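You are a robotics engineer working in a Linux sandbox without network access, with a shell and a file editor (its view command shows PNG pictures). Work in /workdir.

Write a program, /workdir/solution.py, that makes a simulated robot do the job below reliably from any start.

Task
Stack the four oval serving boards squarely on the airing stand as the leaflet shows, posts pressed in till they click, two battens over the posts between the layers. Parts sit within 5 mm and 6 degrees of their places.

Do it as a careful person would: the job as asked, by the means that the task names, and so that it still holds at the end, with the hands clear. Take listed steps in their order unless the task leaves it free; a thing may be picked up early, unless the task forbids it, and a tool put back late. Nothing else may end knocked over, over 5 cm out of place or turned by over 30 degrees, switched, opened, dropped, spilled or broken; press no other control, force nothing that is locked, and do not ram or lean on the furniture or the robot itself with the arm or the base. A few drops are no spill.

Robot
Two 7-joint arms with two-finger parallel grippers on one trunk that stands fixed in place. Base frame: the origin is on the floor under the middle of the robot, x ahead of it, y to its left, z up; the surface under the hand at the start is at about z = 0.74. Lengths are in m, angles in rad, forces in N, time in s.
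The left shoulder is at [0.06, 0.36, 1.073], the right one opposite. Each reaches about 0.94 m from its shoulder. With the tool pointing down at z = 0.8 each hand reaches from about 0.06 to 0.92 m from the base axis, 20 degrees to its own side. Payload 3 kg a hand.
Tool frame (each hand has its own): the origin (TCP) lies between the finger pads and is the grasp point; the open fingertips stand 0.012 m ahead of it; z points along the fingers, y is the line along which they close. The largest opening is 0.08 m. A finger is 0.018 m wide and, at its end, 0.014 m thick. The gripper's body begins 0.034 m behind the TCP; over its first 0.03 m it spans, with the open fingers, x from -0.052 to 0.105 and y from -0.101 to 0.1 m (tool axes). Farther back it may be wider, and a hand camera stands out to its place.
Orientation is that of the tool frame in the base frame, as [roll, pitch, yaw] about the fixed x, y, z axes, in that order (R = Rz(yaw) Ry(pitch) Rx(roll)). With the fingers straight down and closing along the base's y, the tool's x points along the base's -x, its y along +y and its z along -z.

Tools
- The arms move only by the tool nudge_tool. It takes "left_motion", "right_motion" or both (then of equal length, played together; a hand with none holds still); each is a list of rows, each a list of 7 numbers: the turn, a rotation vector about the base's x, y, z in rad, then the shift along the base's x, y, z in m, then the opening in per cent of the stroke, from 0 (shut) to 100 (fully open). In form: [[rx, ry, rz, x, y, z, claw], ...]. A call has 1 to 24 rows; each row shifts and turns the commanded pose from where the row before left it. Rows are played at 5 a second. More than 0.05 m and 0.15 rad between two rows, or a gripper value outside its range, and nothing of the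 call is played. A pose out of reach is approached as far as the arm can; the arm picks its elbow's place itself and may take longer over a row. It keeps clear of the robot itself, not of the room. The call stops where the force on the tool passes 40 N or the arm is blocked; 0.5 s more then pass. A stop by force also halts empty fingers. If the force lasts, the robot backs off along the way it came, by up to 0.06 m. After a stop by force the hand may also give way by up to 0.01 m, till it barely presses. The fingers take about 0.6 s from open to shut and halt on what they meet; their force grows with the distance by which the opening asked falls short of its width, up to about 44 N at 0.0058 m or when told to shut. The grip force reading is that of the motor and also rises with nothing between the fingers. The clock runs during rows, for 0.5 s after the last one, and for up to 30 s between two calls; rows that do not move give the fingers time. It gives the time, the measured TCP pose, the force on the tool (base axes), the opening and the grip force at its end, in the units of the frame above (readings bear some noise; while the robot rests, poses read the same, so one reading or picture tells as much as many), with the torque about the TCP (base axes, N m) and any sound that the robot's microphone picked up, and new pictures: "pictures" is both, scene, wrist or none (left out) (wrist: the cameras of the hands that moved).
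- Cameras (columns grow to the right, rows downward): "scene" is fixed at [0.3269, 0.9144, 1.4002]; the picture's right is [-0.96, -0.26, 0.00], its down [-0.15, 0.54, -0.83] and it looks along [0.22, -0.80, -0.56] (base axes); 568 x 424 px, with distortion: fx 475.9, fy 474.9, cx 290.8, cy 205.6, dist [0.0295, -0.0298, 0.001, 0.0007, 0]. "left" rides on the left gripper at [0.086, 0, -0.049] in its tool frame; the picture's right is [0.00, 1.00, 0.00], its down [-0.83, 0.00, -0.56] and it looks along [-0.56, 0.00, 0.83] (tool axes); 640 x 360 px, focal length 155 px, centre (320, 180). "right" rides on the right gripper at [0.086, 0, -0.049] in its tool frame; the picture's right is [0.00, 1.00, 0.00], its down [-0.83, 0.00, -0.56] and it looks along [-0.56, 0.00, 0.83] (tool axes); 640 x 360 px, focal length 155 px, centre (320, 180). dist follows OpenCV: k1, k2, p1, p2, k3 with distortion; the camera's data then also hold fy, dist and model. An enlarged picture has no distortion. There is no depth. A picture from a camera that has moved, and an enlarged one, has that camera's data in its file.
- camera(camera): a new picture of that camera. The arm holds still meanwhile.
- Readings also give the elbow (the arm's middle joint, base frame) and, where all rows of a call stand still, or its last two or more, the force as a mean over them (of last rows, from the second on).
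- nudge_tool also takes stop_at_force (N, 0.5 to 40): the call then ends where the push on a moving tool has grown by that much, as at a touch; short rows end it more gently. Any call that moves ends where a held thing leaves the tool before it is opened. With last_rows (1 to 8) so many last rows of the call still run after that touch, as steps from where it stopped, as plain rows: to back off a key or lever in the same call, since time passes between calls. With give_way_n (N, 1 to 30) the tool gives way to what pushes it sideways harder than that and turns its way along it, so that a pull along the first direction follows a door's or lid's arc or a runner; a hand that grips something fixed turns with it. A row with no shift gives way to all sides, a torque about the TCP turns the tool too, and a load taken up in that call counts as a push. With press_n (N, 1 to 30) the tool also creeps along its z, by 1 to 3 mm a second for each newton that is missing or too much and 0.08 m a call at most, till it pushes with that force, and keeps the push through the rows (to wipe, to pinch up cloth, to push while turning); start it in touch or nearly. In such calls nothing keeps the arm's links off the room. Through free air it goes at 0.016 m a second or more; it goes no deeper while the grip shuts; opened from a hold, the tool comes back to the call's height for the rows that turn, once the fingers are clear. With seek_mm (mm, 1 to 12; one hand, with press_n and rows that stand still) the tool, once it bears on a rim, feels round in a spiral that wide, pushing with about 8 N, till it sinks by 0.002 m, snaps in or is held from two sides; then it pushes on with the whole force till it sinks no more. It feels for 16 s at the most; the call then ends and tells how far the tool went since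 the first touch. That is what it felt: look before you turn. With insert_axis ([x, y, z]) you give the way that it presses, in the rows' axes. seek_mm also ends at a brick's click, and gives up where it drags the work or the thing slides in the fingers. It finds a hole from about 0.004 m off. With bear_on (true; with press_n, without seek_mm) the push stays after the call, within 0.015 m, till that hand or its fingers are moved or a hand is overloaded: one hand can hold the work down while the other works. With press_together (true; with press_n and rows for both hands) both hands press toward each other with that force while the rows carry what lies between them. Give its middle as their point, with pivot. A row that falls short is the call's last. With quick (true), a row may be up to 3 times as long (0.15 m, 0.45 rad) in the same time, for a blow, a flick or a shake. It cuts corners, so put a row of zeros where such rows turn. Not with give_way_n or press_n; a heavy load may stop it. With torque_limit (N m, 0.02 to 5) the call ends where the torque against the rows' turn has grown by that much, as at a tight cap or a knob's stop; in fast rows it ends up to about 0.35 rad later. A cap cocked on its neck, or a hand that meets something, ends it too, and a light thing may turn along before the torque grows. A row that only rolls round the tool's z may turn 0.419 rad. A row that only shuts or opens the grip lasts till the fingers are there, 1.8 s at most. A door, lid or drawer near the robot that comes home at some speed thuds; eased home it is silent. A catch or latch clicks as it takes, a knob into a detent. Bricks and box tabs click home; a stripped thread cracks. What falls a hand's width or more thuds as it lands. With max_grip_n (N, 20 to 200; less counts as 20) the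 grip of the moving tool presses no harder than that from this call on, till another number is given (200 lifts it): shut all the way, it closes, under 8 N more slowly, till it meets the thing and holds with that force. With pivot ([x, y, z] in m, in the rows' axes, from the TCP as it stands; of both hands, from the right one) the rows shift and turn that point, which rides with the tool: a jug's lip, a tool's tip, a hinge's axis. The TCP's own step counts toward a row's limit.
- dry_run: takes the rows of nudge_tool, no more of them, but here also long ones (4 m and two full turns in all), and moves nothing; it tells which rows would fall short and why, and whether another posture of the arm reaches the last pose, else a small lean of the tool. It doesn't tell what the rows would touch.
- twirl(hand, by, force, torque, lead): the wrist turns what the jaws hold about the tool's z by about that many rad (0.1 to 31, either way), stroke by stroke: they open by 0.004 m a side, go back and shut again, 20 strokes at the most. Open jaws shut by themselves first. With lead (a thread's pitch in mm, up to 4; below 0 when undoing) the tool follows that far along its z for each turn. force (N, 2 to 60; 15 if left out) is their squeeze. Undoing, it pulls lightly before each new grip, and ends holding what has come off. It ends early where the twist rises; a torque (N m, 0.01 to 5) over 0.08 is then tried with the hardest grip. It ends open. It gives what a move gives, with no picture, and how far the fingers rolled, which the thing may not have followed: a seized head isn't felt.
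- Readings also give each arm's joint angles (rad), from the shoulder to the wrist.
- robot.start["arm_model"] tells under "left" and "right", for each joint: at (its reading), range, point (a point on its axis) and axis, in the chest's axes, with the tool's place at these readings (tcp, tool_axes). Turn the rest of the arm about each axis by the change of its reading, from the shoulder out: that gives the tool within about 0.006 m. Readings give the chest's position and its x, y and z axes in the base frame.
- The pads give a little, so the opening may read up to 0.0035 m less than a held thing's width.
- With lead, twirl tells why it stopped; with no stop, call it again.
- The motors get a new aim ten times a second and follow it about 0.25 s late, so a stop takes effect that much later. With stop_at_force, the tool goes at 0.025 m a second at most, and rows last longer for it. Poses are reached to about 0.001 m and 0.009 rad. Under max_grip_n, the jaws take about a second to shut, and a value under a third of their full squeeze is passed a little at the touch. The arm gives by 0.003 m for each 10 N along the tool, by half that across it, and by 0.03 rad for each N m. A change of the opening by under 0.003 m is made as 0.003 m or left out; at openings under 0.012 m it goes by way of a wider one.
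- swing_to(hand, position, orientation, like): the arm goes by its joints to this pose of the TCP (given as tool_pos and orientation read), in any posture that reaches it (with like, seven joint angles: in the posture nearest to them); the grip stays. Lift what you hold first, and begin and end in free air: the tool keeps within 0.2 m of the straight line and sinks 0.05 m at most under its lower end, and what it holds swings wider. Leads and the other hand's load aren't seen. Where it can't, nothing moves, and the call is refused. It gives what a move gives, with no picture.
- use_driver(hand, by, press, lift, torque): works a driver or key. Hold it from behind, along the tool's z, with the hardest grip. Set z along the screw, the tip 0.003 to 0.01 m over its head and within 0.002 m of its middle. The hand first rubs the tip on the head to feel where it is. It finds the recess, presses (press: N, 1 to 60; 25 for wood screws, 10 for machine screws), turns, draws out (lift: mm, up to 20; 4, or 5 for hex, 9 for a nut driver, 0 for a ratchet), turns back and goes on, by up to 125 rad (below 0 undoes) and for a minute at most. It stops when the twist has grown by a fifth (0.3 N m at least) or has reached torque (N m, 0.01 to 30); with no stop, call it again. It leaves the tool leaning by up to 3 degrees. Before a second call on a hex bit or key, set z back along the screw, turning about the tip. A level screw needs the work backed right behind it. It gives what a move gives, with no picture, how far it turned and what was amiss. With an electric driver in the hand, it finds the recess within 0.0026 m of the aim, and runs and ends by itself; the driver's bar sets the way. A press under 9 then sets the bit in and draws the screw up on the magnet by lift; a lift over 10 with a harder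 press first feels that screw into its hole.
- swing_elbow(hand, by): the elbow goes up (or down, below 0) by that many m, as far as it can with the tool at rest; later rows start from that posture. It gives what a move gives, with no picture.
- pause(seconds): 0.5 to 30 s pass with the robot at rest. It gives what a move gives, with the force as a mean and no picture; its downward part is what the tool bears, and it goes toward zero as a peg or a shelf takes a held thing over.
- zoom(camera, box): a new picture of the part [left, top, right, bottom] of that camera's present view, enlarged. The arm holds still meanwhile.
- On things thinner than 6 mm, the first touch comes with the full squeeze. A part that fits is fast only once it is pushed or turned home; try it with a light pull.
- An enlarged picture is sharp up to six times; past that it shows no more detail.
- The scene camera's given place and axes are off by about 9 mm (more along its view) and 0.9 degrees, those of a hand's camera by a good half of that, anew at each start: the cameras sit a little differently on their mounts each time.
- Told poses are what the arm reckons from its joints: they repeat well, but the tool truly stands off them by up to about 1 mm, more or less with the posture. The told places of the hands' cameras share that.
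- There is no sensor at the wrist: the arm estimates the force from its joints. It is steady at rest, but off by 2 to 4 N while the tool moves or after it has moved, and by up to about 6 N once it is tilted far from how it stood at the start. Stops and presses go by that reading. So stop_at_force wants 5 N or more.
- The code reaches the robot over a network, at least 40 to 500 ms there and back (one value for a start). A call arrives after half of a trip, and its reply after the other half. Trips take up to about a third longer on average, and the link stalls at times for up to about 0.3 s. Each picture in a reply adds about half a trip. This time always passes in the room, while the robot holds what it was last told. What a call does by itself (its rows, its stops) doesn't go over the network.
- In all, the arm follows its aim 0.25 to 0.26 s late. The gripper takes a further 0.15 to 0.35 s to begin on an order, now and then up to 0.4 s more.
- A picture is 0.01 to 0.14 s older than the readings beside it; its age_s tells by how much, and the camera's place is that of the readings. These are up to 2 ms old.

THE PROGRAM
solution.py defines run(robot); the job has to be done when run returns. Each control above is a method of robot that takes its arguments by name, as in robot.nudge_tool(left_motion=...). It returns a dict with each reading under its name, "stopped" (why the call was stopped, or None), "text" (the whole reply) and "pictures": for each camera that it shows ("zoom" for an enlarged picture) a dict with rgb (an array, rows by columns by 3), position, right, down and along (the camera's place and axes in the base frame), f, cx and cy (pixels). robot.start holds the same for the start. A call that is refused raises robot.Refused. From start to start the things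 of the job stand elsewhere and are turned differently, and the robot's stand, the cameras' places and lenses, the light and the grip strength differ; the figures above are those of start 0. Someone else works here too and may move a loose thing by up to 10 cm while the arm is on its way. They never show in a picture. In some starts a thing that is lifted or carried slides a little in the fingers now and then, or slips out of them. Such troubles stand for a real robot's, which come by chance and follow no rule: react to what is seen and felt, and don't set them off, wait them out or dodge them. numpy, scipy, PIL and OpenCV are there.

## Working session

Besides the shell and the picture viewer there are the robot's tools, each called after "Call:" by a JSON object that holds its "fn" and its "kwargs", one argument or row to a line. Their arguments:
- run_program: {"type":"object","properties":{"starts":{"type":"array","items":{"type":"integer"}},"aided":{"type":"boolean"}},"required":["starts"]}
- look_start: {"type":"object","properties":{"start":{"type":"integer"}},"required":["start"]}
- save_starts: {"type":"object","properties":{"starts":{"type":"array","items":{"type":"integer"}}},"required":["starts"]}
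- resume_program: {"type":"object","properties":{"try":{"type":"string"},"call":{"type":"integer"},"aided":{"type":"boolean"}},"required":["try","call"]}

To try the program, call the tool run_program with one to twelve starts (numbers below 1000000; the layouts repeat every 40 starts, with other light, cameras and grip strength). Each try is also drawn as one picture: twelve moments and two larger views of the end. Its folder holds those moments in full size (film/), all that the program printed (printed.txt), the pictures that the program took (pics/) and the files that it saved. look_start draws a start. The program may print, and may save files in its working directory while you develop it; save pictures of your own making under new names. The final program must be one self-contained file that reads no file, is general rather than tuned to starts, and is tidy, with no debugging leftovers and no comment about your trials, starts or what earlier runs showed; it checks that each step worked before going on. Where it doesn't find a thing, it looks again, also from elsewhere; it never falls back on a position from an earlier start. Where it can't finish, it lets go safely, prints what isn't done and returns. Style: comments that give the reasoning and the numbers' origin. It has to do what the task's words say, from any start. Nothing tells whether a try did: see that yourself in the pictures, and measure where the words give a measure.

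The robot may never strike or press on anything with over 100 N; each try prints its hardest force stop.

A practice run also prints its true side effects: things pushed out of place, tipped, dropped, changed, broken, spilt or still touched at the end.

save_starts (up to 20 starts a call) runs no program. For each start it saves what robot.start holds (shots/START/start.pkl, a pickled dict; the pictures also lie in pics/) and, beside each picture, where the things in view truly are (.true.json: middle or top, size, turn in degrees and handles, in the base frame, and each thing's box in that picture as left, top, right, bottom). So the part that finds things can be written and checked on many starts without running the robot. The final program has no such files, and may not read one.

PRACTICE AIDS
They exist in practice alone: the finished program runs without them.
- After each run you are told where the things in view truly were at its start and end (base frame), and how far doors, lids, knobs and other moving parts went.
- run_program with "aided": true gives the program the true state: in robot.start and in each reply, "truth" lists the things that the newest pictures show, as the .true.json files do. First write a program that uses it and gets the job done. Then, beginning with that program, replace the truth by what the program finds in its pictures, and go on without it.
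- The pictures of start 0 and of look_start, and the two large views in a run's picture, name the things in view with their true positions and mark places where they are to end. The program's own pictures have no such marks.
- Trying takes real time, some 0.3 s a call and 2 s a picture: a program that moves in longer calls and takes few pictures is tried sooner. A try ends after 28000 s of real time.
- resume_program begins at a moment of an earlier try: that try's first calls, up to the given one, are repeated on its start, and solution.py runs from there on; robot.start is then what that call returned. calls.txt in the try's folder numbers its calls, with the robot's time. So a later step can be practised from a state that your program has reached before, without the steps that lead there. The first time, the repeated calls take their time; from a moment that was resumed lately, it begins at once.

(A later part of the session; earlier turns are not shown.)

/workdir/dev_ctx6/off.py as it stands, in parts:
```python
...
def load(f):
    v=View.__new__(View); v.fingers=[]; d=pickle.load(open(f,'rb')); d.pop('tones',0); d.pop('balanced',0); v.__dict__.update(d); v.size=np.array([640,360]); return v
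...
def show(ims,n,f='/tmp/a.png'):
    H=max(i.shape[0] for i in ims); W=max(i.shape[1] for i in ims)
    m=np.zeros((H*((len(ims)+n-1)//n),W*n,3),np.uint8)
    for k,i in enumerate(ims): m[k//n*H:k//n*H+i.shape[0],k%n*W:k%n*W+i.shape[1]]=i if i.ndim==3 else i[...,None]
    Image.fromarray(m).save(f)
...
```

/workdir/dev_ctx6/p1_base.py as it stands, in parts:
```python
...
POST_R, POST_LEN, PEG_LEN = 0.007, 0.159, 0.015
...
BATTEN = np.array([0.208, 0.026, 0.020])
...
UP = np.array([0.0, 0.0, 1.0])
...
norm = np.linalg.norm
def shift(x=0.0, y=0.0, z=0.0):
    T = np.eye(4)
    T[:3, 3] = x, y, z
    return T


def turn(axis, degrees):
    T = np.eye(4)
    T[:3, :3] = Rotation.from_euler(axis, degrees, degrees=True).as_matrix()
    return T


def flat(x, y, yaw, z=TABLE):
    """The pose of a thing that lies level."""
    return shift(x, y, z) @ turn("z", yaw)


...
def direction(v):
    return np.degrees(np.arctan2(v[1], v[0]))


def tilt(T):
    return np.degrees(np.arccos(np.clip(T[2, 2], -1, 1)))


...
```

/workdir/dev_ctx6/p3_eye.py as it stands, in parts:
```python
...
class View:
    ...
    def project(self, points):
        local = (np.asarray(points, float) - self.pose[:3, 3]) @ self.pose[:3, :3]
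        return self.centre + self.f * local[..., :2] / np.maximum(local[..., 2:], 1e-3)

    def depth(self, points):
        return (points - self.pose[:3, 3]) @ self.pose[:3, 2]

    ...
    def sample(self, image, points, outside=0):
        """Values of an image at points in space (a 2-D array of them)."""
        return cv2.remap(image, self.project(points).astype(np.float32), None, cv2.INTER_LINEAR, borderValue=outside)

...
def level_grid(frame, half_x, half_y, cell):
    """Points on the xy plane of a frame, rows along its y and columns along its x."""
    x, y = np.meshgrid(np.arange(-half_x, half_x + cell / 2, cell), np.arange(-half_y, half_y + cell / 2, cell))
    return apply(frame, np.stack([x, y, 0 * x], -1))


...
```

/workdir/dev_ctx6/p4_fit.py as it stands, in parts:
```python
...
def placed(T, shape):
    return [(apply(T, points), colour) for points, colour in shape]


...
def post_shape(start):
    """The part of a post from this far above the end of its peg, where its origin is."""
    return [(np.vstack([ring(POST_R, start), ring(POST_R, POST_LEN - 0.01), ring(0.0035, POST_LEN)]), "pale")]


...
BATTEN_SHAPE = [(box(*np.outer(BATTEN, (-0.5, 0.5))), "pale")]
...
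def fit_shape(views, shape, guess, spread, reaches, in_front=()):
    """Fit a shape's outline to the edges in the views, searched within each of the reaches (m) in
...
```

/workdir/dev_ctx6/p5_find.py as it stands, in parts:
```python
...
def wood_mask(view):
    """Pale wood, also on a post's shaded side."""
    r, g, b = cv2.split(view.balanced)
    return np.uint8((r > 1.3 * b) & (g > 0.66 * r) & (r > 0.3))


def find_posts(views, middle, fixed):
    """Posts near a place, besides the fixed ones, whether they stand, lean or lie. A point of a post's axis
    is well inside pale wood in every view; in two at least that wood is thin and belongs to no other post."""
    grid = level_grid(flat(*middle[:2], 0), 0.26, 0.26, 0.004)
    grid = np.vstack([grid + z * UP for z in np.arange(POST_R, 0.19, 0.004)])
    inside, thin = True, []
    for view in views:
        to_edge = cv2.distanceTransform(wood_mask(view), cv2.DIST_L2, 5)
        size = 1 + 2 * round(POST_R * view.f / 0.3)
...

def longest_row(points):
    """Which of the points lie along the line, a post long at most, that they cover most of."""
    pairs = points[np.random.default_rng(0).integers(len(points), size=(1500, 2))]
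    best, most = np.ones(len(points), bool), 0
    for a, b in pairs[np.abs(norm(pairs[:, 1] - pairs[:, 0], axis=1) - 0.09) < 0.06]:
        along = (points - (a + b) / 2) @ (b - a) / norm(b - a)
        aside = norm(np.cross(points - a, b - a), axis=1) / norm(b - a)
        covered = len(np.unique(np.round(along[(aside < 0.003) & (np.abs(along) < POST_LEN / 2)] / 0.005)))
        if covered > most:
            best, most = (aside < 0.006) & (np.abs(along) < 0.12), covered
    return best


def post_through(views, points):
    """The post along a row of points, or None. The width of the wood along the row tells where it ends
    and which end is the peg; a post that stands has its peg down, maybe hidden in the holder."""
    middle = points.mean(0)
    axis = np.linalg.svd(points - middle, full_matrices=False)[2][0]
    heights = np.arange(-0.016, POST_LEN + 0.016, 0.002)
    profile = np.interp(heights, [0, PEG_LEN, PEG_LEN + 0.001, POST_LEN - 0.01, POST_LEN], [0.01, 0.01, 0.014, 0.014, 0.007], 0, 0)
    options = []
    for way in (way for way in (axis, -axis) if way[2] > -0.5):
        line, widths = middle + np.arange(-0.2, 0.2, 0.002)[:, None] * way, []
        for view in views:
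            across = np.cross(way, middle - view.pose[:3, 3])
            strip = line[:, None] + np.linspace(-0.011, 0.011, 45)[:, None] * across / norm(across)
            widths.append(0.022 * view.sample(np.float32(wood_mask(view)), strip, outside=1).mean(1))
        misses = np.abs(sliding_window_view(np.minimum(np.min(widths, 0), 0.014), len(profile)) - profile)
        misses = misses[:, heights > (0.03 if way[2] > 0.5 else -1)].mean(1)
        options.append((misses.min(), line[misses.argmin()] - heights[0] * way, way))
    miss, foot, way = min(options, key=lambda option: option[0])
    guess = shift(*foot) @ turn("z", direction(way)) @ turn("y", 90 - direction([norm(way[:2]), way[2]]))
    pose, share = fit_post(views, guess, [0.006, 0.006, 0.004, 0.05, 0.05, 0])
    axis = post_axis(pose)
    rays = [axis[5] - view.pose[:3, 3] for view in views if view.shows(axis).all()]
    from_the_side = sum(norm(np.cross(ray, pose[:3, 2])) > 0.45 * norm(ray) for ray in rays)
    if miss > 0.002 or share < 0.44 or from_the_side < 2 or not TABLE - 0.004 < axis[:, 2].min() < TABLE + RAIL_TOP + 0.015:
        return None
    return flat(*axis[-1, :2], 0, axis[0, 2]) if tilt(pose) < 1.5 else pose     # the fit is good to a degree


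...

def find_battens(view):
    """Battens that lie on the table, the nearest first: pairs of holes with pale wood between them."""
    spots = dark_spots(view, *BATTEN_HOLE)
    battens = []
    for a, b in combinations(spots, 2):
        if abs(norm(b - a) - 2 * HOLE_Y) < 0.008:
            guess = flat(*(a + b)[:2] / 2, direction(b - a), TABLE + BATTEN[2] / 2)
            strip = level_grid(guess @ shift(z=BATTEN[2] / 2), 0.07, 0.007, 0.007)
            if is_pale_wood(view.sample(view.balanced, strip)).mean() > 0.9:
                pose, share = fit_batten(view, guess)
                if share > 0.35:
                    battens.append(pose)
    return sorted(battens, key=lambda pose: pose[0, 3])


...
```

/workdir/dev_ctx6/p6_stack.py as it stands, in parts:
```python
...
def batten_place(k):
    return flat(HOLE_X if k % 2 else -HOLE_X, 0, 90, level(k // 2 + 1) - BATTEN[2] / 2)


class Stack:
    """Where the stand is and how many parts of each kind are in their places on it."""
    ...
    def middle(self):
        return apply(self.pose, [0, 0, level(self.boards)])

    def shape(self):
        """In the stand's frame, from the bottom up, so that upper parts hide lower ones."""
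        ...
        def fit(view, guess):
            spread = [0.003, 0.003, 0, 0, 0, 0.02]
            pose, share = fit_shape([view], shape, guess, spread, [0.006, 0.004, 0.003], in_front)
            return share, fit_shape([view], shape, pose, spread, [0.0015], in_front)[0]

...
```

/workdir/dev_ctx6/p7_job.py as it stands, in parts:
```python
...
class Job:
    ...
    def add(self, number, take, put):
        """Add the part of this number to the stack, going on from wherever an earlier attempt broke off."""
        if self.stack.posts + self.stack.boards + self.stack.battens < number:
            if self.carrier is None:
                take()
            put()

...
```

```bash
cd /workdir && cat dev/t11.py; python3 - <<'E'
import re
p='/workdir/dev/p5_find.py'
s=open(p).read()
a=s.index('def find_posts(views'); b=s.index('def longest_row')
new='''def covered_by(view, shape, points):
    """For each point the top of the highest part of a shape that the picture shows in its place, else 0."""
    tops = np.zeros(view.rgb.shape[:2], np.float32)
    for corners in sorted((corners for corners, _ in shape), key=lambda corners: corners[:, 2].max()):
        hull = cv2.convexHull(view.project(corners).astype(np.float32))
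        cv2.fillConvexPoly(tops, np.int32(np.round(hull)), corners[:, 2].max())
    return tops[tuple(np.clip(np.round(view.project(points)), 0, view.size - 1).astype(int).T[::-1])]


def find_rods(views, middle, known, shape, radii, rod_through):
    """Loose posts or battens near a place, however they lie; radii are the least and the greatest half width.
    A point of a rod's axis is well inside pale wood in every view in which no known part hides it. In two
    views at least that wood is no wider than the rod, and belongs neither to a known part nor to another rod."""
    grid = level_grid(flat(*middle[:2], 0), 0.26, 0.26, 0.004)
    points = np.vstack([grid + z * UP for z in np.arange(radii[0], 0.19, 0.004)]).reshape(-1, 1, 3)
    thin = np.zeros((0, len(points)), bool)
    for view in views:
        to_edge = cv2.distanceTransform(wood_mask(view), cv2.DIST_L2, 5)
        size = 1 + 2 * round(radii[1] * view.f / 0.3)
        thickness = cv2.dilate(to_edge, cv2.getStructuringElement(cv2.MORPH_ELLIPSE, (size, size)))
        scale = np.maximum(view.depth(points), 0.01) / view.f
        inside = view.sample(to_edge, points, outside=1e9) * scale > radii[0] - 0.003
        thin.append(inside & (view.sample(thickness, points, outside=1e9) * scale < radii[1] + 0.002))
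    return


'''
E
```

```text
exec(open('/workdir/dev/off.py').read())
def opts(point,inward,leans):
    options=[]
    for (by, gap), lean in product(((0, 0), (180, 0), (90, 0), (-90, 0), (90, STROKE), (-90, STROKE)), leans):
        T = hand_down(point, direction(inward) + by, lean)
        tips = apply(T, box((-0.009, 0.009), (-gap / 2 - 0.014, gap / 2 + 0.014), (0, 0.012)))
        options.append((shift(*-inward * ((tips - point) @ inward).max()) @ T, gap,by,lean))
    return options
for s in range(40):
    T=truth(s); S=start(s)
    R=types.SimpleNamespace(start=S); job=Job(R)
    st=T['airing stand'][0]; pose=flat(*st['centre'][:2],st['yaw'])
    job.stack=Stack(pose @ turn("z", 180 * (abs(wrap(direction(pose[:, 1]) - 40)) > 90))); job.stack.posts=4
    boards=sorted([on_edge(*t['centre'][:2],t['yaw']) for t in T['oval serving board']],key=lambda p:p[0,3])
    out=[]
    for layer in range(3):
        rack=rack_obstacles(boards[layer+1:]); place=job.stack.pose@board_place(layer); o=[]
        for pt,n in (([-.16,0],[-1,0]),([-.14,.048],[-.84,.55]),([-.14,-.048],[-.84,-.55]),([-.128,.0575],[-.35,.937]),([-.128,-.0575],[-.35,-.937])):
            point=apply(place,[*pt,.008]); inward=-place[:3,:3]@[*n,0]
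            r=max([(min(clearance(apply(shift(*-d*inward)@Tp,hand_points(g)),job.stack.post_obstacles()+rack) for d in (0,.01)),by,lean) for Tp,g,by,lean in opts(point,inward,(0,-20,20)) for arm in job.arms if arm.can_take(Tp,at_height(Tp,CRUISE))],default=(-1,0,0))
            o.append('%3.0f'%(r[0]*1000))
        out.append(' '.join(o))
    print('%2d'%s,' | '.join(out), 'gap %.0f'%(1000*clearance(apply(job.stack.pose,[[-.16,0,.06]]),rack_obstacles(boards[1:]))))
```

```bash
cd /workdir && python3 - <<'E'
p='/workdir/dev/p5_find.py'
s=open(p).read()
a=s.index('def find_posts(views'); b=s.index('def longest_row')
new='''def tops_seen(view, shape, points):
    """For each point, how high the part of a shape is that the picture shows in its place; 0 where there is none."""
    tops = np.zeros(view.rgb.shape[:2], np.float32)
    for corners in sorted((corners for corners, _ in shape), key=lambda corners: corners[:, 2].max()):
        cv2.fillConvexPoly(tops, np.int32(cv2.convexHull(view.project(corners).astype(np.float32))), corners[:, 2].max())
    return view.sample(tops, points)


def find_rods(views, middle, known, shape, radii, rod_through):
    """Loose posts or battens near a place, however they lie; radii are their least and greatest half width.
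    A point of a rod's axis is well inside pale wood in every view in which no known part hides it. In two
    views at least that wood is no wider than the rod, and belongs neither to a known part nor to another rod."""
    grid = level_grid(flat(*middle[:2], 0), 0.26, 0.26, 0.004)
    grid = np.vstack([grid + z * UP for z in np.arange(radii[0], 0.19, 0.004)])
    possible, fresh = True, []
    for view in views:
        to_edge = cv2.distanceTransform(wood_mask(view), cv2.DIST_L2, 5)
        size = 1 + 2 * round(radii[1] * view.f / 0.3)
        thickness = cv2.dilate(to_edge, cv2.getStructuringElement(cv2.MORPH_ELLIPSE, (size, size)))
        scale = np.maximum(view.depth(grid), 0.01) / view.f
        inside = view.sample(to_edge, grid, outside=1e9) * scale > radii[0] - 0.003
        possible &= inside | (tops_seen(view, known, grid) > grid[..., 2])
        fresh.append(inside & (view.sample(thickness, grid, outside=1e9) * scale < radii[1] + 0.002))
    points, fresh = grid[possible], np.array(fresh)[:, possible]
    rods, explained = [], [part for part in known if part[1] == "pale"]
    for _ in range(12):
        points, fresh = points[fresh.sum(0) >= 2], fresh[:, fresh.sum(0) >= 2]
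        if len(points) < 12:
            break
        fresh &= np.array([tops_seen(view, explained, points[None, :30000])[0] == 0 for view in views])
        points, fresh = points[fresh.sum(0) >= 2], fresh[:, fresh.sum(0) >= 2]
        if len(points) < 12:
            break
        near = longest_row(points)
        pose = rod_through(views, points[near], known)
        points, fresh = points[~near], fresh[:, ~near]
        if pose is not None:
            rods.append(pose)
            explained = placed(pose, shape)
    return rods


def find_posts(views, middle, known):
    return find_rods(views, middle, known, post_shape(0), (POST_R, POST_R), post_through)


def find_any_battens(views, middle, known):
    return find_rods(views, middle, known, BATTEN_SHAPE, (BATTEN[2] / 2, norm(BATTEN[1:]) / 2), batten_through)


'''
s=s[:a]+new+s[b:]
s=s.replace('def post_through(views, points):','def post_through(views, points, known):')
a=s.index('def find_battens(view)')
s=s[:a]+'''def batten_through(views, points, known):
    """The batten along a row of points, or None. The row is about as long as the wood between the holes."""
    middle = points.mean(0)
    axis = np.linalg.svd(points - middle, full_matrices=False)[2][0]
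    line = shift(*middle) @ turn("z", direction(axis)) @ turn("y", -direction([norm(axis[:2]), axis[2]]))
    along = (points - middle) @ axis
    in_front = [part for part in known if part[0][:, 2].max() > middle[2]]
    fits = []
    for x in ((along.min() + along.max()) / 2, along.min() + 0.08, along.max() - 0.08):
        for roll in (0, 45, 90, 135):
            fits.append(fit_shape(views, BATTEN_SHAPE, line @ shift(x=x) @ turn("x", roll), [0.01, 0.004, 0.004, 0.2, 0.03, 0.03],
                                  [0.015, 0.008, 0.004, 0.002], in_front))
    pose, share = max(fits, key=lambda fit: fit[1])
    DEBUG.append((pose, share, [round(f[1],2) for f in fits], np.ptp(along), len(points)))
    return pose if share > 0.5 else None


DEBUG = []
'''+s[a:]
open(p,'w').write(s)
E
cat > dev/t14.py <<'E'
exec(open('/workdir/dev/off.py').read())
def scenes():
    for f in sorted(glob.glob('/workdir/runs/027_*/scenes.pkl')):
        n='27.'+f.split('/')[-2].split('start')[1]
        for s in pickle.load(open(f,'rb')):
            st=Stack(s['stack'][0]); st.posts,st.boards,st.battens=s['stack'][1:]
            yield n,s,st
def one(a):
    n,s,st=a
    views=[view(n,k) for k in s['views']]
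    DEBUG.clear(); t=time.time()
    found=find_any_battens(views,s['target'],placed(st.pose,st.shape()))
    out=[f"{n} v{s['views'][0]} {time.time()-t:.1f}s"]
    T=[t for t in s['battens'] if not any(norm((st.pose@batten_place(k))[:3,3]-t['centre'])<.005 for k in range(st.battens))]
    used=set()
    for pose,share,*rest in DEBUG:
        ok=any(pose is f for f in found)
        d=[norm(pose[:3,3]-t['centre']) for t in T]; k=int(np.argmin(d))
        if d[k]<.008:
            tl=min(tilt(pose),180-tilt(pose)); tt=min(T[k]['tilt'],180-T[k]['tilt'])
            if ok: used.add(k)
            if not ok or abs(tl-tt)>8 or d[k]>.003 or V: out.append(f"   {'ok ' if ok else 'REJ'} err {d[k]*1000:.1f} tilt {tl:.0f}/{tt} share {share:.2f} {rest if V>1 else ''}")
        elif ok or V>1: out.append(f"   {'GHOST' if ok else 'none'} {pose[:3,3].round(3)} d {d[k]*1000:.0f} share {share:.2f} {rest if V>1 else ''}")
    for k,t in enumerate(T):
        far=np.abs(np.array(t['centre'])-s['target'])[:2].max()
        if k not in used and (far<.17 ): out.append(f"   MISS {t['centre']} {t['tilt']} far {far:.2f}")
    return '\n'.join(out)
V=int(sys.argv[1]) if len(sys.argv)>1 else 0
if __name__=='__main__':
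    import multiprocessing as mp
    L=[a for a in scenes() if len(sys.argv)<3 or f"{a[0]}:{a[1]['views'][0]}" in sys.argv[2:] or a[0] in sys.argv[2:]]
    with mp.Pool(2) as P:
        for o in P.imap(one,L): print(o,flush=True)
E
OMP_NUM_THREADS=1 python3 dev/t14.py 2 27.0
```

```text
27.0 v52 6.1s
   none [ 0.631 -0.06   0.798] d 15 share 0.47 [[np.float64(0.46), np.float64(0.38), np.float64(0.47), np.float64(0.34), np.float64(0.32), np.float64(0.33), np.float64(0.44), np.float64(0.35), np.float64(0.34), np.float64(0.29), np.float64(0.34), np.float64(0.24)], np.float64(0.1949966951932103), 284]
   ok  err 1.6 tilt 5/90 share 0.52 [[np.float64(0.52), np.float64(0.39), np.float64(0.42), np.float64(0.44), np.float64(0.42), np.float64(0.37), np.float64(0.37), np.float64(0.37), np.float64(0.37), np.float64(0.35), np.float64(0.37), np.float64(0.34)], np.float64(0.19709511582775818), 269]
   ok  err 1.9 tilt 1/0 share 0.78 [[np.float64(0.77), np.float64(0.37), np.float64(0.55), np.float64(0.53), np.float64(0.77), np.float64(0.41), np.float64(0.54), np.float64(0.53), np.float64(0.78), np.float64(0.38), np.float64(0.55), np.float64(0.54)], np.float64(0.15321144647902793), 205]
   ok  err 2.0 tilt 3/0 share 0.80 [[np.float64(0.8), np.float64(0.66), np.float64(0.6), np.float64(0.65), np.float64(0.8), np.float64(0.66), np.float64(0.62), np.float64(0.66), np.float64(0.69), np.float64(0.58), np.float64(0.55), np.float64(0.56)], np.float64(0.12904363320817253), 225]
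   none [ 0.725 -0.014  0.823] d 105 share 0.22 [[np.float64(0.18), np.float64(0.14), np.float64(0.14), np.float64(0.11), np.float64(0.22), np.float64(0.16), np.float64(0.18), np.float64(0.15), np.float64(0.18), np.float64(0.06), np.float64(0.15), np.float64(0.13)], np.float64(0.07988641903028626), 55]
   none [ 0.71  -0.016  0.786] d 94 share 0.22 [[np.float64(0.17), np.float64(0.17), np.float64(0.15), np.float64(0.15), np.float64(0.22), np.float64(0.17), np.float64(0.16), np.float64(0.22), np.float64(0.18), np.float64(0.15), np.float64(0.19), np.float64(0.15)], np.float64(0.05710331307341038), 43]
   none [ 0.745 -0.147  0.778] d 63 share 0.43 [[np.float64(0.28), np.float64(0.26), np.float64(0.33), np.float64(0.27), np.float64(0.28), np.float64(0.28), np.float64(0.3), np.float64(0.29), np.float64(0.43), np.float64(0.25), np.float64(0.43), np.float64(0.24)], np.float64(0.08406196610455957), 16]
   none [0.716 0.126 0.79 ] d 203 share 0.29 [[np.float64(0.22), np.float64(0.18), np.float64(0.24), np.float64(0.23), np.float64(0.29), np.float64(0.19), np.float64(0.28), np.float64(0.24), np.float64(0.18), np.float64(0.17), np.float64(0.19), np.float64(0.2)], np.float64(0.04592532467590818), 17]
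   none [0.715 0.001 0.802] d 103 share 0.17 [[np.float64(0.09), np.float64(0.15), np.float64(0.13), np.float64(0.11), np.float64(0.13), np.float64(0.17), np.float64(0.16), np.float64(0.1), np.float64(0.12), np.float64(0.06), np.float64(0.08), np.float64(0.09)], np.float64(0.039971984835203575), 37]
   none [ 0.794 -0.043  0.754] d 161 share 0.33 [[np.float64(0.24), np.float64(0.24), np.float64(0.24), np.float64(0.29), np.float64(0.23), np.float64(0.21), np.float64(0.25), np.float64(0.28), np.float64(0.32), np.float64(0.2), np.float64(0.33), np.float64(0.27)], np.float64(0.11762978988046813), 23]
   none [ 0.744 -0.137  0.84 ] d 111 share 0.23 [[np.float64(0.12), np.float64(0.15), np.float64(0.1), np.float64(0.17), np.float64(0.15), np.float64(0.13), np.float64(0.13), np.float64(0.14), np.float64(0.14), np.float64(0.22), np.float64(0.13), np.float64(0.23)], np.float64(0.036151316669723835), 20]
   none [ 0.779 -0.062  0.756] d 143 share 0.13 [[np.float64(0.12), np.float64(0.13), np.float64(0.1), np.float64(0.1), np.float64(0.1), np.float64(0.12), np.float64(0.08), np.float64(0.09), np.float64(0.12), np.float64(0.11), np.float64(0.08), np.float64(0.11)], np.float64(0.10144038471254449), 7]
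   MISS [0.747, -0.203, 0.75] 0 far 0.17
27.0 v59 5.9s
   ok  err 1.9 tilt 89/90 share 0.75 [[np.float64(0.58), np.float64(0.51), np.float64(0.75), np.float64(0.4), np.float64(0.5), np.float64(0.48), np.float64(0.66), np.float64(0.37), np.float64(0.61), np.float64(0.51), np.float64(0.75), np.float64(0.41)], np.float64(0.19667242405432), 240]
   none [0.658 0.024 0.811] d 23 share 0.41 [[np.float64(0.38), np.float64(0.31), np.float64(0.35), np.float64(0.3), np.float64(0.41), np.float64(0.3), np.float64(0.35), np.float64(0.29), np.float64(0.28), np.float64(0.28), np.float64(0.3), np.float64(0.29)], np.float64(0.1609731690316447), 246]
   none [0.682 0.018 0.794] d 19 share 0.41 [[np.float64(0.36), np.float64(0.32), np.float64(0.41), np.float64(0.36), np.float64(0.34), np.float64(0.33), np.float64(0.39), np.float64(0.36), np.float64(0.34), np.float64(0.28), np.float64(0.35), np.float64(0.34)], np.float64(0.15513933548915007), 223]
   GHOST [0.678 0.009 0.802] d 8 share 0.57 [[np.float64(0.45), np.float64(0.5), np.float64(0.49), np.float64(0.4), np.float64(0.47), np.float64(0.38), np.float64(0.51), np.float64(0.36), np.float64(0.57), np.float64(0.52), np.float64(0.5), np.float64(0.39)], np.float64(0.17401207133190114), 178]
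   GHOST [ 0.688 -0.204  0.752] d 27 share 0.67 [[np.float64(0.67), np.float64(0.35), np.float64(0.42), np.float64(0.62), np.float64(0.61), np.float64(0.45), np.float64(0.4), np.float64(0.6), np.float64(0.65), np.float64(0.48), np.float64(0.45), np.float64(0.65)], np.float64(0.12917571844772868), 183]
   none [0.636 0.055 0.801] d 61 share 0.00 [[0.0, 0.0, 0.0, 0.0, 0.0, 0.0, 0.0, 0.0, 0.0, 0.0, 0.0, 0.0], np.float64(0.07521849431923558), 75]
   none [0.654 0.062 0.774] d 67 share 0.26 [[np.float64(0.26), np.float64(0.2), np.float64(0.22), np.float64(0.26), np.float64(0.24), np.float64(0.19), np.float64(0.23), np.float64(0.23), np.float64(0.26), np.float64(0.22), np.float64(0.2), np.float64(0.23)], np.float64(0.07426524138659091), 50]
   none [ 0.761 -0.     0.81 ] d 85 share 0.23 [[np.float64(0.07), np.float64(0.09), np.float64(0.12), np.float64(0.08), np.float64(0.2), np.float64(0.13), np.float64(0.23), np.float64(0.18), np.float64(0.06), np.float64(0.12), np.float64(0.1), np.float64(0.11)], np.float64(0.07215807766336646), 46]
   none [0.695 0.148 0.764] d 147 share 0.39 [[np.float64(0.25), np.float64(0.26), np.float64(0.23), np.float64(0.24), np.float64(0.38), np.float64(0.39), np.float64(0.39), np.float64(0.36), np.float64(0.18), np.float64(0.2), np.float64(0.17), np.float64(0.2)], np.float64(0.04738761004721219), 42]
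   none [0.705 0.025 0.77 ] d 51 share 0.24 [[np.float64(0.15), np.float64(0.24), np.float64(0.17), np.float64(0.21), np.float64(0.09), np.float64(0.23), np.float64(0.19), np.float64(0.2), np.float64(0.15), np.float64(0.13), np.float64(0.2), np.float64(0.12)], np.float64(0.17759085654278967), 29]
   none [ 0.747 -0.137  0.767] d 69 share 0.33 [[np.float64(0.33), np.float64(0.23), np.float64(0.27), np.float64(0.27), np.float64(0.28), np.float64(0.22), np.float64(0.23), np.float64(0.22), np.float64(0.3), np.float64(0.26), np.float64(0.25), np.float64(0.23)], np.float64(0.07776655117831201), 45]
   none [0.735 0.113 0.813] d 118 share 0.26 [[np.float64(0.18), np.float64(0.16), np.float64(0.26), np.float64(0.11), np.float64(0.17), np.float64(0.15), np.float64(0.26), np.float64(0.24), np.float64(0.13), np.float64(0.13), np.float64(0.14), np.float64(0.13)], np.float64(0.06254354893503092), 19]
   MISS [0.677, 0.01, 0.81] 0 far 0.08
27.0 v66 6.3s
   ok  err 1.7 tilt 89/90 share 0.83 [[np.float64(0.54), np.float64(0.51), np.float64(0.83), np.float64(0.48), np.float64(0.51), np.float64(0.52), np.float64(0.83), np.float64(0.43), np.float64(0.41), np.float64(0.44), np.float64(0.67), np.float64(0.37)], np.float64(0.1867114955493125), 215]
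   none [0.66  0.023 0.769] d 48 share 0.37 [[np.float64(0.27), np.float64(0.31), np.float64(0.28), np.float64(0.34), np.float64(0.2), np.float64(0.3), np.float64(0.2), np.float64(0.3), np.float64(0.37), np.float64(0.33), np.float64(0.32), np.float64(0.33)], np.float64(0.11865668647345894), 151]
   none [0.641 0.007 0.808] d 25 share 0.34 [[np.float64(0.33), np.float64(0.3), np.float64(0.33), np.float64(0.28), np.float64(0.32), np.float64(0.31), np.float64(0.34), np.float64(0.29), np.float64(0.32), np.float64(0.28), np.float64(0.3), np.float64(0.28)], np.float64(0.1377383636649399), 129]
   none [0.655 0.025 0.782] d 39 share 0.30 [[np.float64(0.28), np.float64(0.25), np.float64(0.3), 0.0, np.float64(0.22), 0.0, 0.0, np.float64(0.21), np.float64(0.26), np.float64(0.18), np.float64(0.29), np.float64(0.22)], np.float64(0.11784173372368331), 154]
   GHOST [0.641 0.006 0.805] d 25 share 0.58 [[np.float64(0.49), np.float64(0.44), np.float64(0.58), np.float64(0.54), np.float64(0.44), np.float64(0.45), np.float64(0.58), np.float64(0.33), np.float64(0.43), np.float64(0.51), np.float64(0.54), np.float64(0.54)], np.float64(0.13628602608716572), 133]
   none [ 0.743 -0.122  0.763] d 83 share 0.28 [[np.float64(0.18), np.float64(0.26), np.float64(0.16), np.float64(0.22), np.float64(0.18), np.float64(0.28), np.float64(0.17), np.float64(0.19), np.float64(0.18), np.float64(0.26), np.float64(0.2), np.float64(0.23)], np.float64(0.13009598167012296), 77]
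   none [ 0.744 -0.119  0.761] d 85 share 0.42 [[np.float64(0.21), np.float64(0.18), np.float64(0.21), np.float64(0.42), np.float64(0.22), np.float64(0.16), np.float64(0.2), np.float64(0.42), np.float64(0.2), np.float64(0.17), np.float64(0.22), np.float64(0.22)], np.float64(0.12926728023036582), 48]
   none [ 0.738 -0.084  0.765] d 96 share 0.20 [[np.float64(0.18), np.float64(0.16), np.float64(0.18), np.float64(0.15), np.float64(0.18), np.float64(0.13), np.float64(0.19), np.float64(0.18), np.float64(0.2), np.float64(0.18), np.float64(0.19), np.float64(0.15)], np.float64(0.12262030976187566), 33]
   none [0.741 0.113 0.805] d 115 share 0.22 [[np.float64(0.21), np.float64(0.17), np.float64(0.18), np.float64(0.17), np.float64(0.21), np.float64(0.21), np.float64(0.22), np.float64(0.19), np.float64(0.14), np.float64(0.18), np.float64(0.17), np.float64(0.21)], np.float64(0.07895148373770028), 26]
   none [0.757 0.154 0.762] d 145 share 0.14 [[np.float64(0.14), np.float64(0.14), np.float64(0.12), np.float64(0.13), np.float64(0.12), np.float64(0.14), np.float64(0.12), np.float64(0.12), np.float64(0.11), np.float64(0.13), np.float64(0.13), np.float64(0.13)], np.float64(0.044718076650651806), 31]
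   none [0.615 0.009 0.836] d 57 share 0.29 [[np.float64(0.24), np.float64(0.26), np.float64(0.23), np.float64(0.27), np.float64(0.29), np.float64(0.29), np.float64(0.2), np.float64(0.29), np.float64(0.14), np.float64(0.28), np.float64(0.2), np.float64(0.17)], np.float64(0.07272366802133894), 14]
   none [ 0.745 -0.149  0.765] d 57 share 0.26 [[np.float64(0.23), np.float64(0.19), np.float64(0.19), np.float64(0.2), np.float64(0.26), np.float64(0.21), np.float64(0.23), np.float64(0.16), np.float64(0.21), np.float64(0.18), np.float64(0.19), np.float64(0.16)], np.float64(0.10211850236707459), 18]
   MISS [0.735, 0.011, 0.753] 90 far 0.14
   MISS [0.665, 0.0, 0.81] 0 far 0.07
27.0 v73 6.0s
   GHOST [ 0.696 -0.092  0.769] d 30 share 0.51 [[np.float64(0.51), np.float64(0.45), np.float64(0.47), np.float64(0.47), np.float64(0.36), np.float64(0.26), np.float64(0.39), np.float64(0.38), np.float64(0.5), np.float64(0.3), np.float64(0.39), np.float64(0.41)], np.float64(0.22454323170157342), 260]
   ok  err 2.4 tilt 87/90 share 0.69 [[np.float64(0.48), np.float64(0.54), np.float64(0.69), np.float64(0.57), np.float64(0.39), np.float64(0.43), np.float64(0.46), np.float64(0.51), np.float64(0.59), np.float64(0.54), np.float64(0.67), np.float64(0.54)], np.float64(0.1952573628019061), 257]
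   none [0.642 0.011 0.816] d 26 share 0.30 [[np.float64(0.25), np.float64(0.29), np.float64(0.24), np.float64(0.3), np.float64(0.28), np.float64(0.3), np.float64(0.26), np.float64(0.28), np.float64(0.25), np.float64(0.29), np.float64(0.25), np.float64(0.28)], np.float64(0.13791653217762215), 142]
   none [0.653 0.026 0.784] d 39 share 0.33 [[np.float64(0.29), np.float64(0.24), np.float64(0.2), np.float64(0.29), np.float64(0.27), np.float64(0.25), np.float64(0.2), np.float64(0.33), np.float64(0.27), np.float64(0.26), np.float64(0.31), np.float64(0.31)], np.float64(0.14290009611302698), 164]
   none [0.656 0.034 0.779] d 47 share 0.26 [[np.float64(0.25), np.float64(0.19), 0.0, np.float64(0.26), 0.0, 0.0, 0.0, 0.0, np.float64(0.25), 0.0, np.float64(0.24), np.float64(0.22)], np.float64(0.12417099988569433), 119]
   none [0.647 0.006 0.811] d 19 share 0.35 [[np.float64(0.3), np.float64(0.3), np.float64(0.3), np.float64(0.32), np.float64(0.35), np.float64(0.32), np.float64(0.32), np.float64(0.27), np.float64(0.29), np.float64(0.3), np.float64(0.33), np.float64(0.25)], np.float64(0.13351580950079006), 128]
   GHOST [0.664 0.001 0.796] d 14 share 0.56 [[np.float64(0.53), np.float64(0.51), np.float64(0.48), np.float64(0.56), np.float64(0.49), np.float64(0.51), np.float64(0.36), np.float64(0.48), np.float64(0.52), np.float64(0.52), np.float64(0.31), np.float64(0.53)], np.float64(0.17910137907106322), 163]
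   ok  err 3.8 tilt 2/0 share 0.82 [[np.float64(0.81), np.float64(0.5), np.float64(0.76), np.float64(0.38), np.float64(0.77), np.float64(0.52), np.float64(0.74), np.float64(0.38), np.float64(0.82), np.float64(0.48), np.float64(0.76), np.float64(0.38)], np.float64(0.1574345752504313), 76]
   none [0.617 0.036 0.792] d 63 share 0.00 [[0.0, 0.0, 0.0, 0.0, 0.0, 0.0, 0.0, 0.0, 0.0, 0.0, 0.0, 0.0], np.float64(0.08671375751055606), 37]
   none [0.696 0.155 0.745] d 149 share 0.41 [[np.float64(0.21), np.float64(0.19), np.float64(0.21), np.float64(0.19), np.float64(0.2), np.float64(0.15), np.float64(0.16), np.float64(0.19), np.float64(0.41), np.float64(0.35), np.float64(0.4), np.float64(0.38)], np.float64(0.04038472267201714), 22]
   none [ 0.909 -0.01   0.729] d 177 share 0.26 [[np.float64(0.14), np.float64(0.11), np.float64(0.16), np.float64(0.13), np.float64(0.23), np.float64(0.19), np.float64(0.18), np.float64(0.14), np.float64(0.26), np.float64(0.17), np.float64(0.25), np.float64(0.19)], np.float64(0.03687570312972459), 28]
   none [ 0.735 -0.01   0.791] d 44 share 0.25 [[np.float64(0.22), np.float64(0.25), np.float64(0.2), np.float64(0.23), np.float64(0.22), np.float64(0.17), np.float64(0.22), np.float64(0.18), np.float64(0.25), np.float64(0.2), np.float64(0.18), np.float64(0.17)], np.float64(0.10567729297495422), 35]
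   MISS [0.735, 0.012, 0.753] 90 far 0.11
   MISS [0.665, 0.0, 0.81] 0 far 0.04
   MISS [0.707, -0.091, 0.797] 80 far 0.09
```

```bash
cd /workdir && sed -i 's/\[round(f\[1\],2) for f in fits\], np.ptp(along), len(points)/round(float(np.ptp(along)),3), len(points)/' dev/p5_find.py && cat > /tmp/t2.py <<'E'
exec(open('/workdir/dev/off.py').read())
n=sys.argv[1]; k0=int(sys.argv[2])
ims=[]
for k in range(k0,k0+4):
    v=view(n,k); m=wood_mask(v)
    im=v.rgb.copy(); c,_=cv2.findContours(m,cv2.RETR_LIST,cv2.CHAIN_APPROX_NONE); cv2.drawContours(im,c,-1,(0,255,0),1); ims.append(im); print(v.f/155)
show(ims,2)
E
python3 /tmp/t2.py 27.0 59
```

```text
1.4735483870967743
1.495483870967742
1.5109677419354839
1.429032258064516
```

View /tmp/a.png

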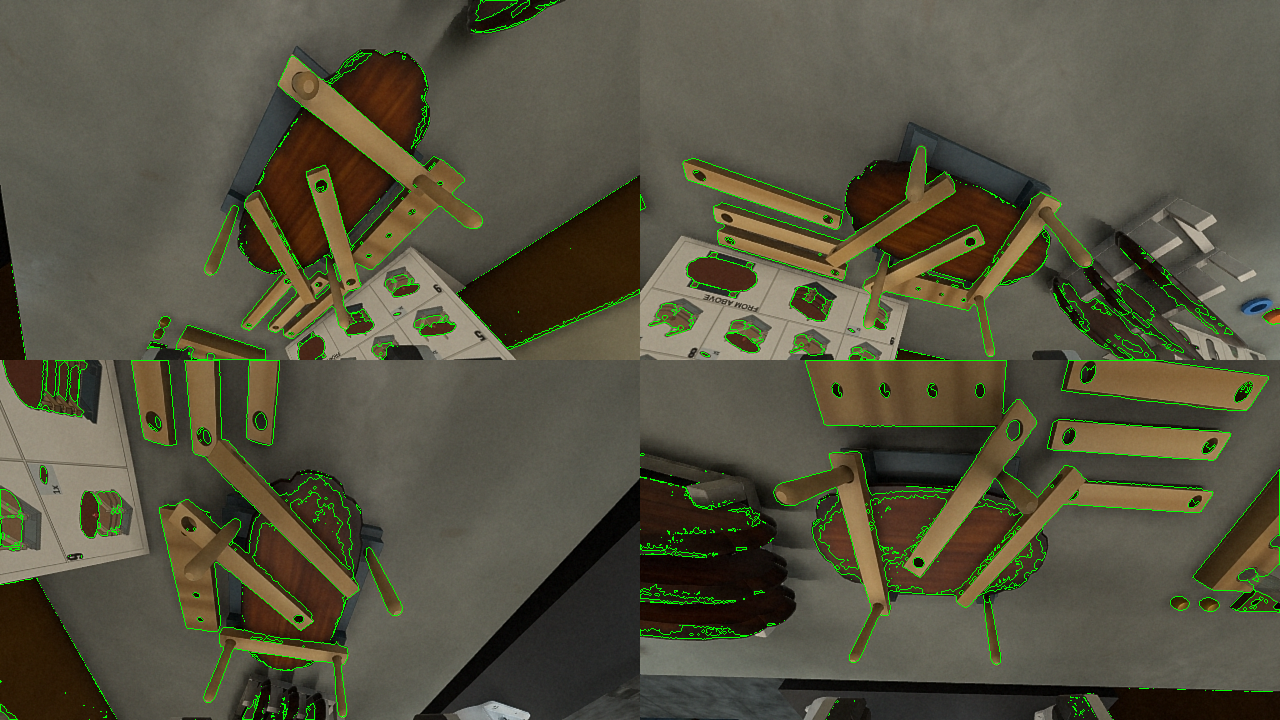

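```bash
cd /workdir && python3 - <<'E'
p='/workdir/dev/p5_find.py'
s=open(p).read()
s=s.replace('''        possible &= inside | (tops_seen(view, known, grid) > grid[..., 2])
        fresh.append(inside & (view.sample(thickness, grid, outside=1e9) * scale < radii[1] + 0.002))
''','''        hidden = tops_seen(view, known, grid) > grid[..., 2]
        possible &= inside | hidden
        fresh.append(inside & ~hidden & (view.sample(thickness, grid, outside=1e9) * scale < radii[1] + 0.002))
''')
s=s.replace('''    pose, share = max(fits, key=lambda fit: fit[1])
    DEBUG''','''    pose, share = max(fits, key=lambda fit: fit[1])
    pose, share = max((fit_shape(views, BATTEN_SHAPE, pose @ turn("x", roll), [0.01, 0.004, 0.004, 0.2, 0.03, 0.03],
                                  [0.008, 0.004, 0.002], in_front) for roll in (0, 90)), key=lambda fit: fit[1])
    DEBUG''')
s=s.replace('return pose if share > 0.5 else None','return pose if share > 0.55 else None')
open(p,'w').write(s)
E
OMP_NUM_THREADS=1 python3 dev/t14.py 0 | awk '/^27/{h=$0;next}{print h, $0}' | cut -c1-120
```

```text
27.0 v52 6.7s    MISS [0.747, -0.203, 0.75] 0 far 0.17
27.0 v59 6.6s    REJ err 5.8 tilt 13/0 share 0.42 
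27.0 v59 6.6s    GHOST [ 0.688 -0.206  0.752] d 24 share 0.64 
27.0 v66 6.3s    MISS [0.735, 0.011, 0.753] 90 far 0.14
27.0 v73 6.3s    MISS [0.735, 0.012, 0.753] 90 far 0.11multiprocessing.pool.RemoteTraceback: 
"""
Traceback (most recent call last):
  File "/workdir/dev/t14.py", line 18, in one
    d=[norm(pose[:3,3]-t['centre']) for t in T]; k=int(np.argmin(d))
                                                       ~~~~~~~~~^^^
ValueError: attempt to get argmin of an empty sequence
"""

The above exception was the direct cause of the following exception:

Traceback (most recent call last):
  File "/workdir/dev/t14.py", line 33, in <module>
    for o in P.imap(one,L): print(o,flush=True)
             ~~~~~~^^^^^^^
ValueError: attempt to get argmin of an empty sequence
```

```bash
cd /workdir && sed -i "s/    used=set()/    used=set(); T=T or [dict(centre=[0,0,0],tilt=0)]/" dev/t14.py && sed -i 's/out=\[f"{n} v{s\[.views.\]\[0\]} {time.time()-t:.1f}s"\]/out=[f"{n} v{s['"'"'views'"'"'][0]} n{len(s['"'"'battens'"'"'])}"]/' dev/t14.py && OMP_NUM_THREADS=1 python3 dev/t14.py 0 | awk '/^27/{h=$0;next}{print h, $0}' | cut -c1-120
```

```text
27.0 v52 n6    MISS [0.747, -0.203, 0.75] 0 far 0.17
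27.0 v59 n6    REJ err 5.8 tilt 13/0 share 0.42 
27.0 v59 n6    GHOST [ 0.688 -0.206  0.752] d 24 share 0.64 
27.0 v66 n6    MISS [0.735, 0.011, 0.753] 90 far 0.14
27.0 v73 n6    MISS [0.735, 0.012, 0.753] 90 far 0.11
27.12 v55 n0    GHOST [ 0.624 -0.189  0.751] d 994 share 0.91 
27.12 v55 n0    GHOST [ 0.533 -0.201  0.751] d 943 share 0.82 
27.12 v55 n0    GHOST [ 0.464 -0.153  0.751] d 896 share 0.84 
27.12 v69 n6    GHOST [ 0.694 -0.173  0.76 ] d 11 share 0.63 
27.12 v69 n6    MISS [0.693, -0.173, 0.75] 0 far 0.17
27.12 v76 n6    ok  err 3.0 tilt 83/0 share 0.83 
27.12 v76 n6    GHOST [ 0.74  -0.17   0.759] d 9 share 0.65 
27.12 v76 n6    MISS [0.739, -0.17, 0.75] 0 far 0.11
27.12 v85 n6    GHOST [ 0.784 -0.159  0.759] d 9 share 0.73 
27.12 v85 n6    GHOST [ 0.74  -0.17   0.759] d 9 share 0.67 
27.12 v85 n6    MISS [0.739, -0.17, 0.75] 0 far 0.14
27.18 v49 n6    ok  err 3.5 tilt 75/90 share 0.74 
27.18 v56 n6    ok  err 2.0 tilt 85/0 share 0.87 
27.18 v56 n6    ok  err 4.1 tilt 88/0 share 0.59 
27.18 v56 n6    GHOST [ 0.837 -0.241  0.776] d 29 share 0.58 
27.18 v63 n6    ok  err 3.0 tilt 1/0 share 0.76 
27.18 v63 n6    ok  err 3.0 tilt 12/0 share 0.77 
27.18 v63 n6    ok  err 4.9 tilt 5/0 share 0.61 
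27.18 v70 n6    ok  err 3.5 tilt 24/0 share 0.67 
27.18 v70 n6    ok  err 2.3 tilt 80/0 share 0.81 
27.18 v77 n6    GHOST [ 0.788 -0.178  0.751] d 25 share 0.71 
27.18 v84 n6    REJ err 5.1 tilt 4/90 share 0.51 
27.18 v84 n6    REJ err 3.3 tilt 89/90 share 0.49 
27.18 v84 n6    REJ err 3.2 tilt 89/90 share 0.51 
27.18 v84 n6    REJ err 3.4 tilt 89/90 share 0.52 
27.18 v84 n6    REJ err 3.6 tilt 89/90 share 0.53 
27.18 v84 n6    GHOST [ 0.551 -0.177  0.754] d 31 share 0.72 
27.18 v84 n6    REJ err 3.3 tilt 89/90 share 0.51 
27.18 v84 n6    ok  err 2.2 tilt 23/0 share 0.85 
27.18 v84 n6    REJ err 3.5 tilt 90/90 share 0.53 
27.18 v84 n6    MISS [0.62, 0.082, 0.838] 90 far 0.05
27.18 v93 n6    GHOST [0.508 0.063 0.797] d 18 share 0.60 
27.24 v66 n6    ok  err 5.0 tilt 26/0 share 0.70 
27.24 v73 n6    GHOST [0.583 0.142 0.856] d 9 share 0.65 
27.24 v73 n6    MISS [0.58, 0.141, 0.848] 0 far 0.06
27.24 v90 n6    ok  err 3.3 tilt 6/0 share 0.70 
27.24 v97 n6    GHOST [0.589 0.089 0.881] d 32 share 0.60 
27.24 v104 n6    ok  err 4.1 tilt 3/0 share 0.68 
27.28 v73 n6    ok  err 2.6 tilt 81/0 share 0.80 
27.28 v80 n6    ok  err 1.5 tilt 79/0 share 0.82 
27.28 v87 n6    GHOST [0.59  0.129 0.856] d 29 share 0.57 
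27.3 v45 n6    GHOST [ 0.617 -0.19   0.762] d 12 share 0.69 
27.3 v52 n6    ok  err 4.6 tilt 16/0 share 0.75 
27.3 v52 n6    ok  err 1.9 tilt 11/0 share 0.83 
27.33 v57 n6    ok  err 2.0 tilt 14/0 share 0.75 
27.33 v64 n6    ok  err 0.5 tilt 8/0 share 0.72 
27.33 v74 n6    ok  err 5.5 tilt 5/0 share 0.56 
27.33 v81 n6    REJ err 6.7 tilt 58/0 share 0.38 
27.33 v81 n6    REJ err 6.3 tilt 5/0 share 0.48 
27.33 v88 n6    ok  err 5.5 tilt 87/0 share 0.73 
27.9 v55 n6    ok  err 2.7 tilt 10/0 share 0.78 
27.9 v55 n6    ok  err 5.8 tilt 83/0 share 0.79 
27.9 v62 n6    GHOST [ 0.693 -0.083  0.756] d 23 share 0.64 
27.9 v69 n6    ok  err 5.3 tilt 14/90 share 0.67 
27.9 v69 n6    ok  err 1.1 tilt 9/0 share 0.80 
27.9 v69 n6    ok  err 6.7 tilt 32/0 share 0.78 
27.9 v76 n6    ok  err 6.9 tilt 75/90 share 0.80 
27.9 v76 n6    GHOST [ 0.693 -0.105  0.758] d 8 share 0.64 
27.9 v76 n6    ok  err 5.4 tilt 72/90 share 0.75 
27.9 v76 n6    MISS [0.692, -0.105, 0.75] 0 far 0.14
27.9 v85 n6    ok  err 7.8 tilt 58/0 share 0.57 
27.9 v85 n6    GHOST [ 0.481 -0.1    0.754] d 11 share 0.70 
27.9 v85 n6    MISS [0.475, -0.109, 0.753] 90 far 0.16
27.9 v92 n6    GHOST [ 0.477 -0.069  0.775] d 36 share 0.58 
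27.9 v92 n6    ok  err 5.7 tilt 54/0 share 0.55 
```

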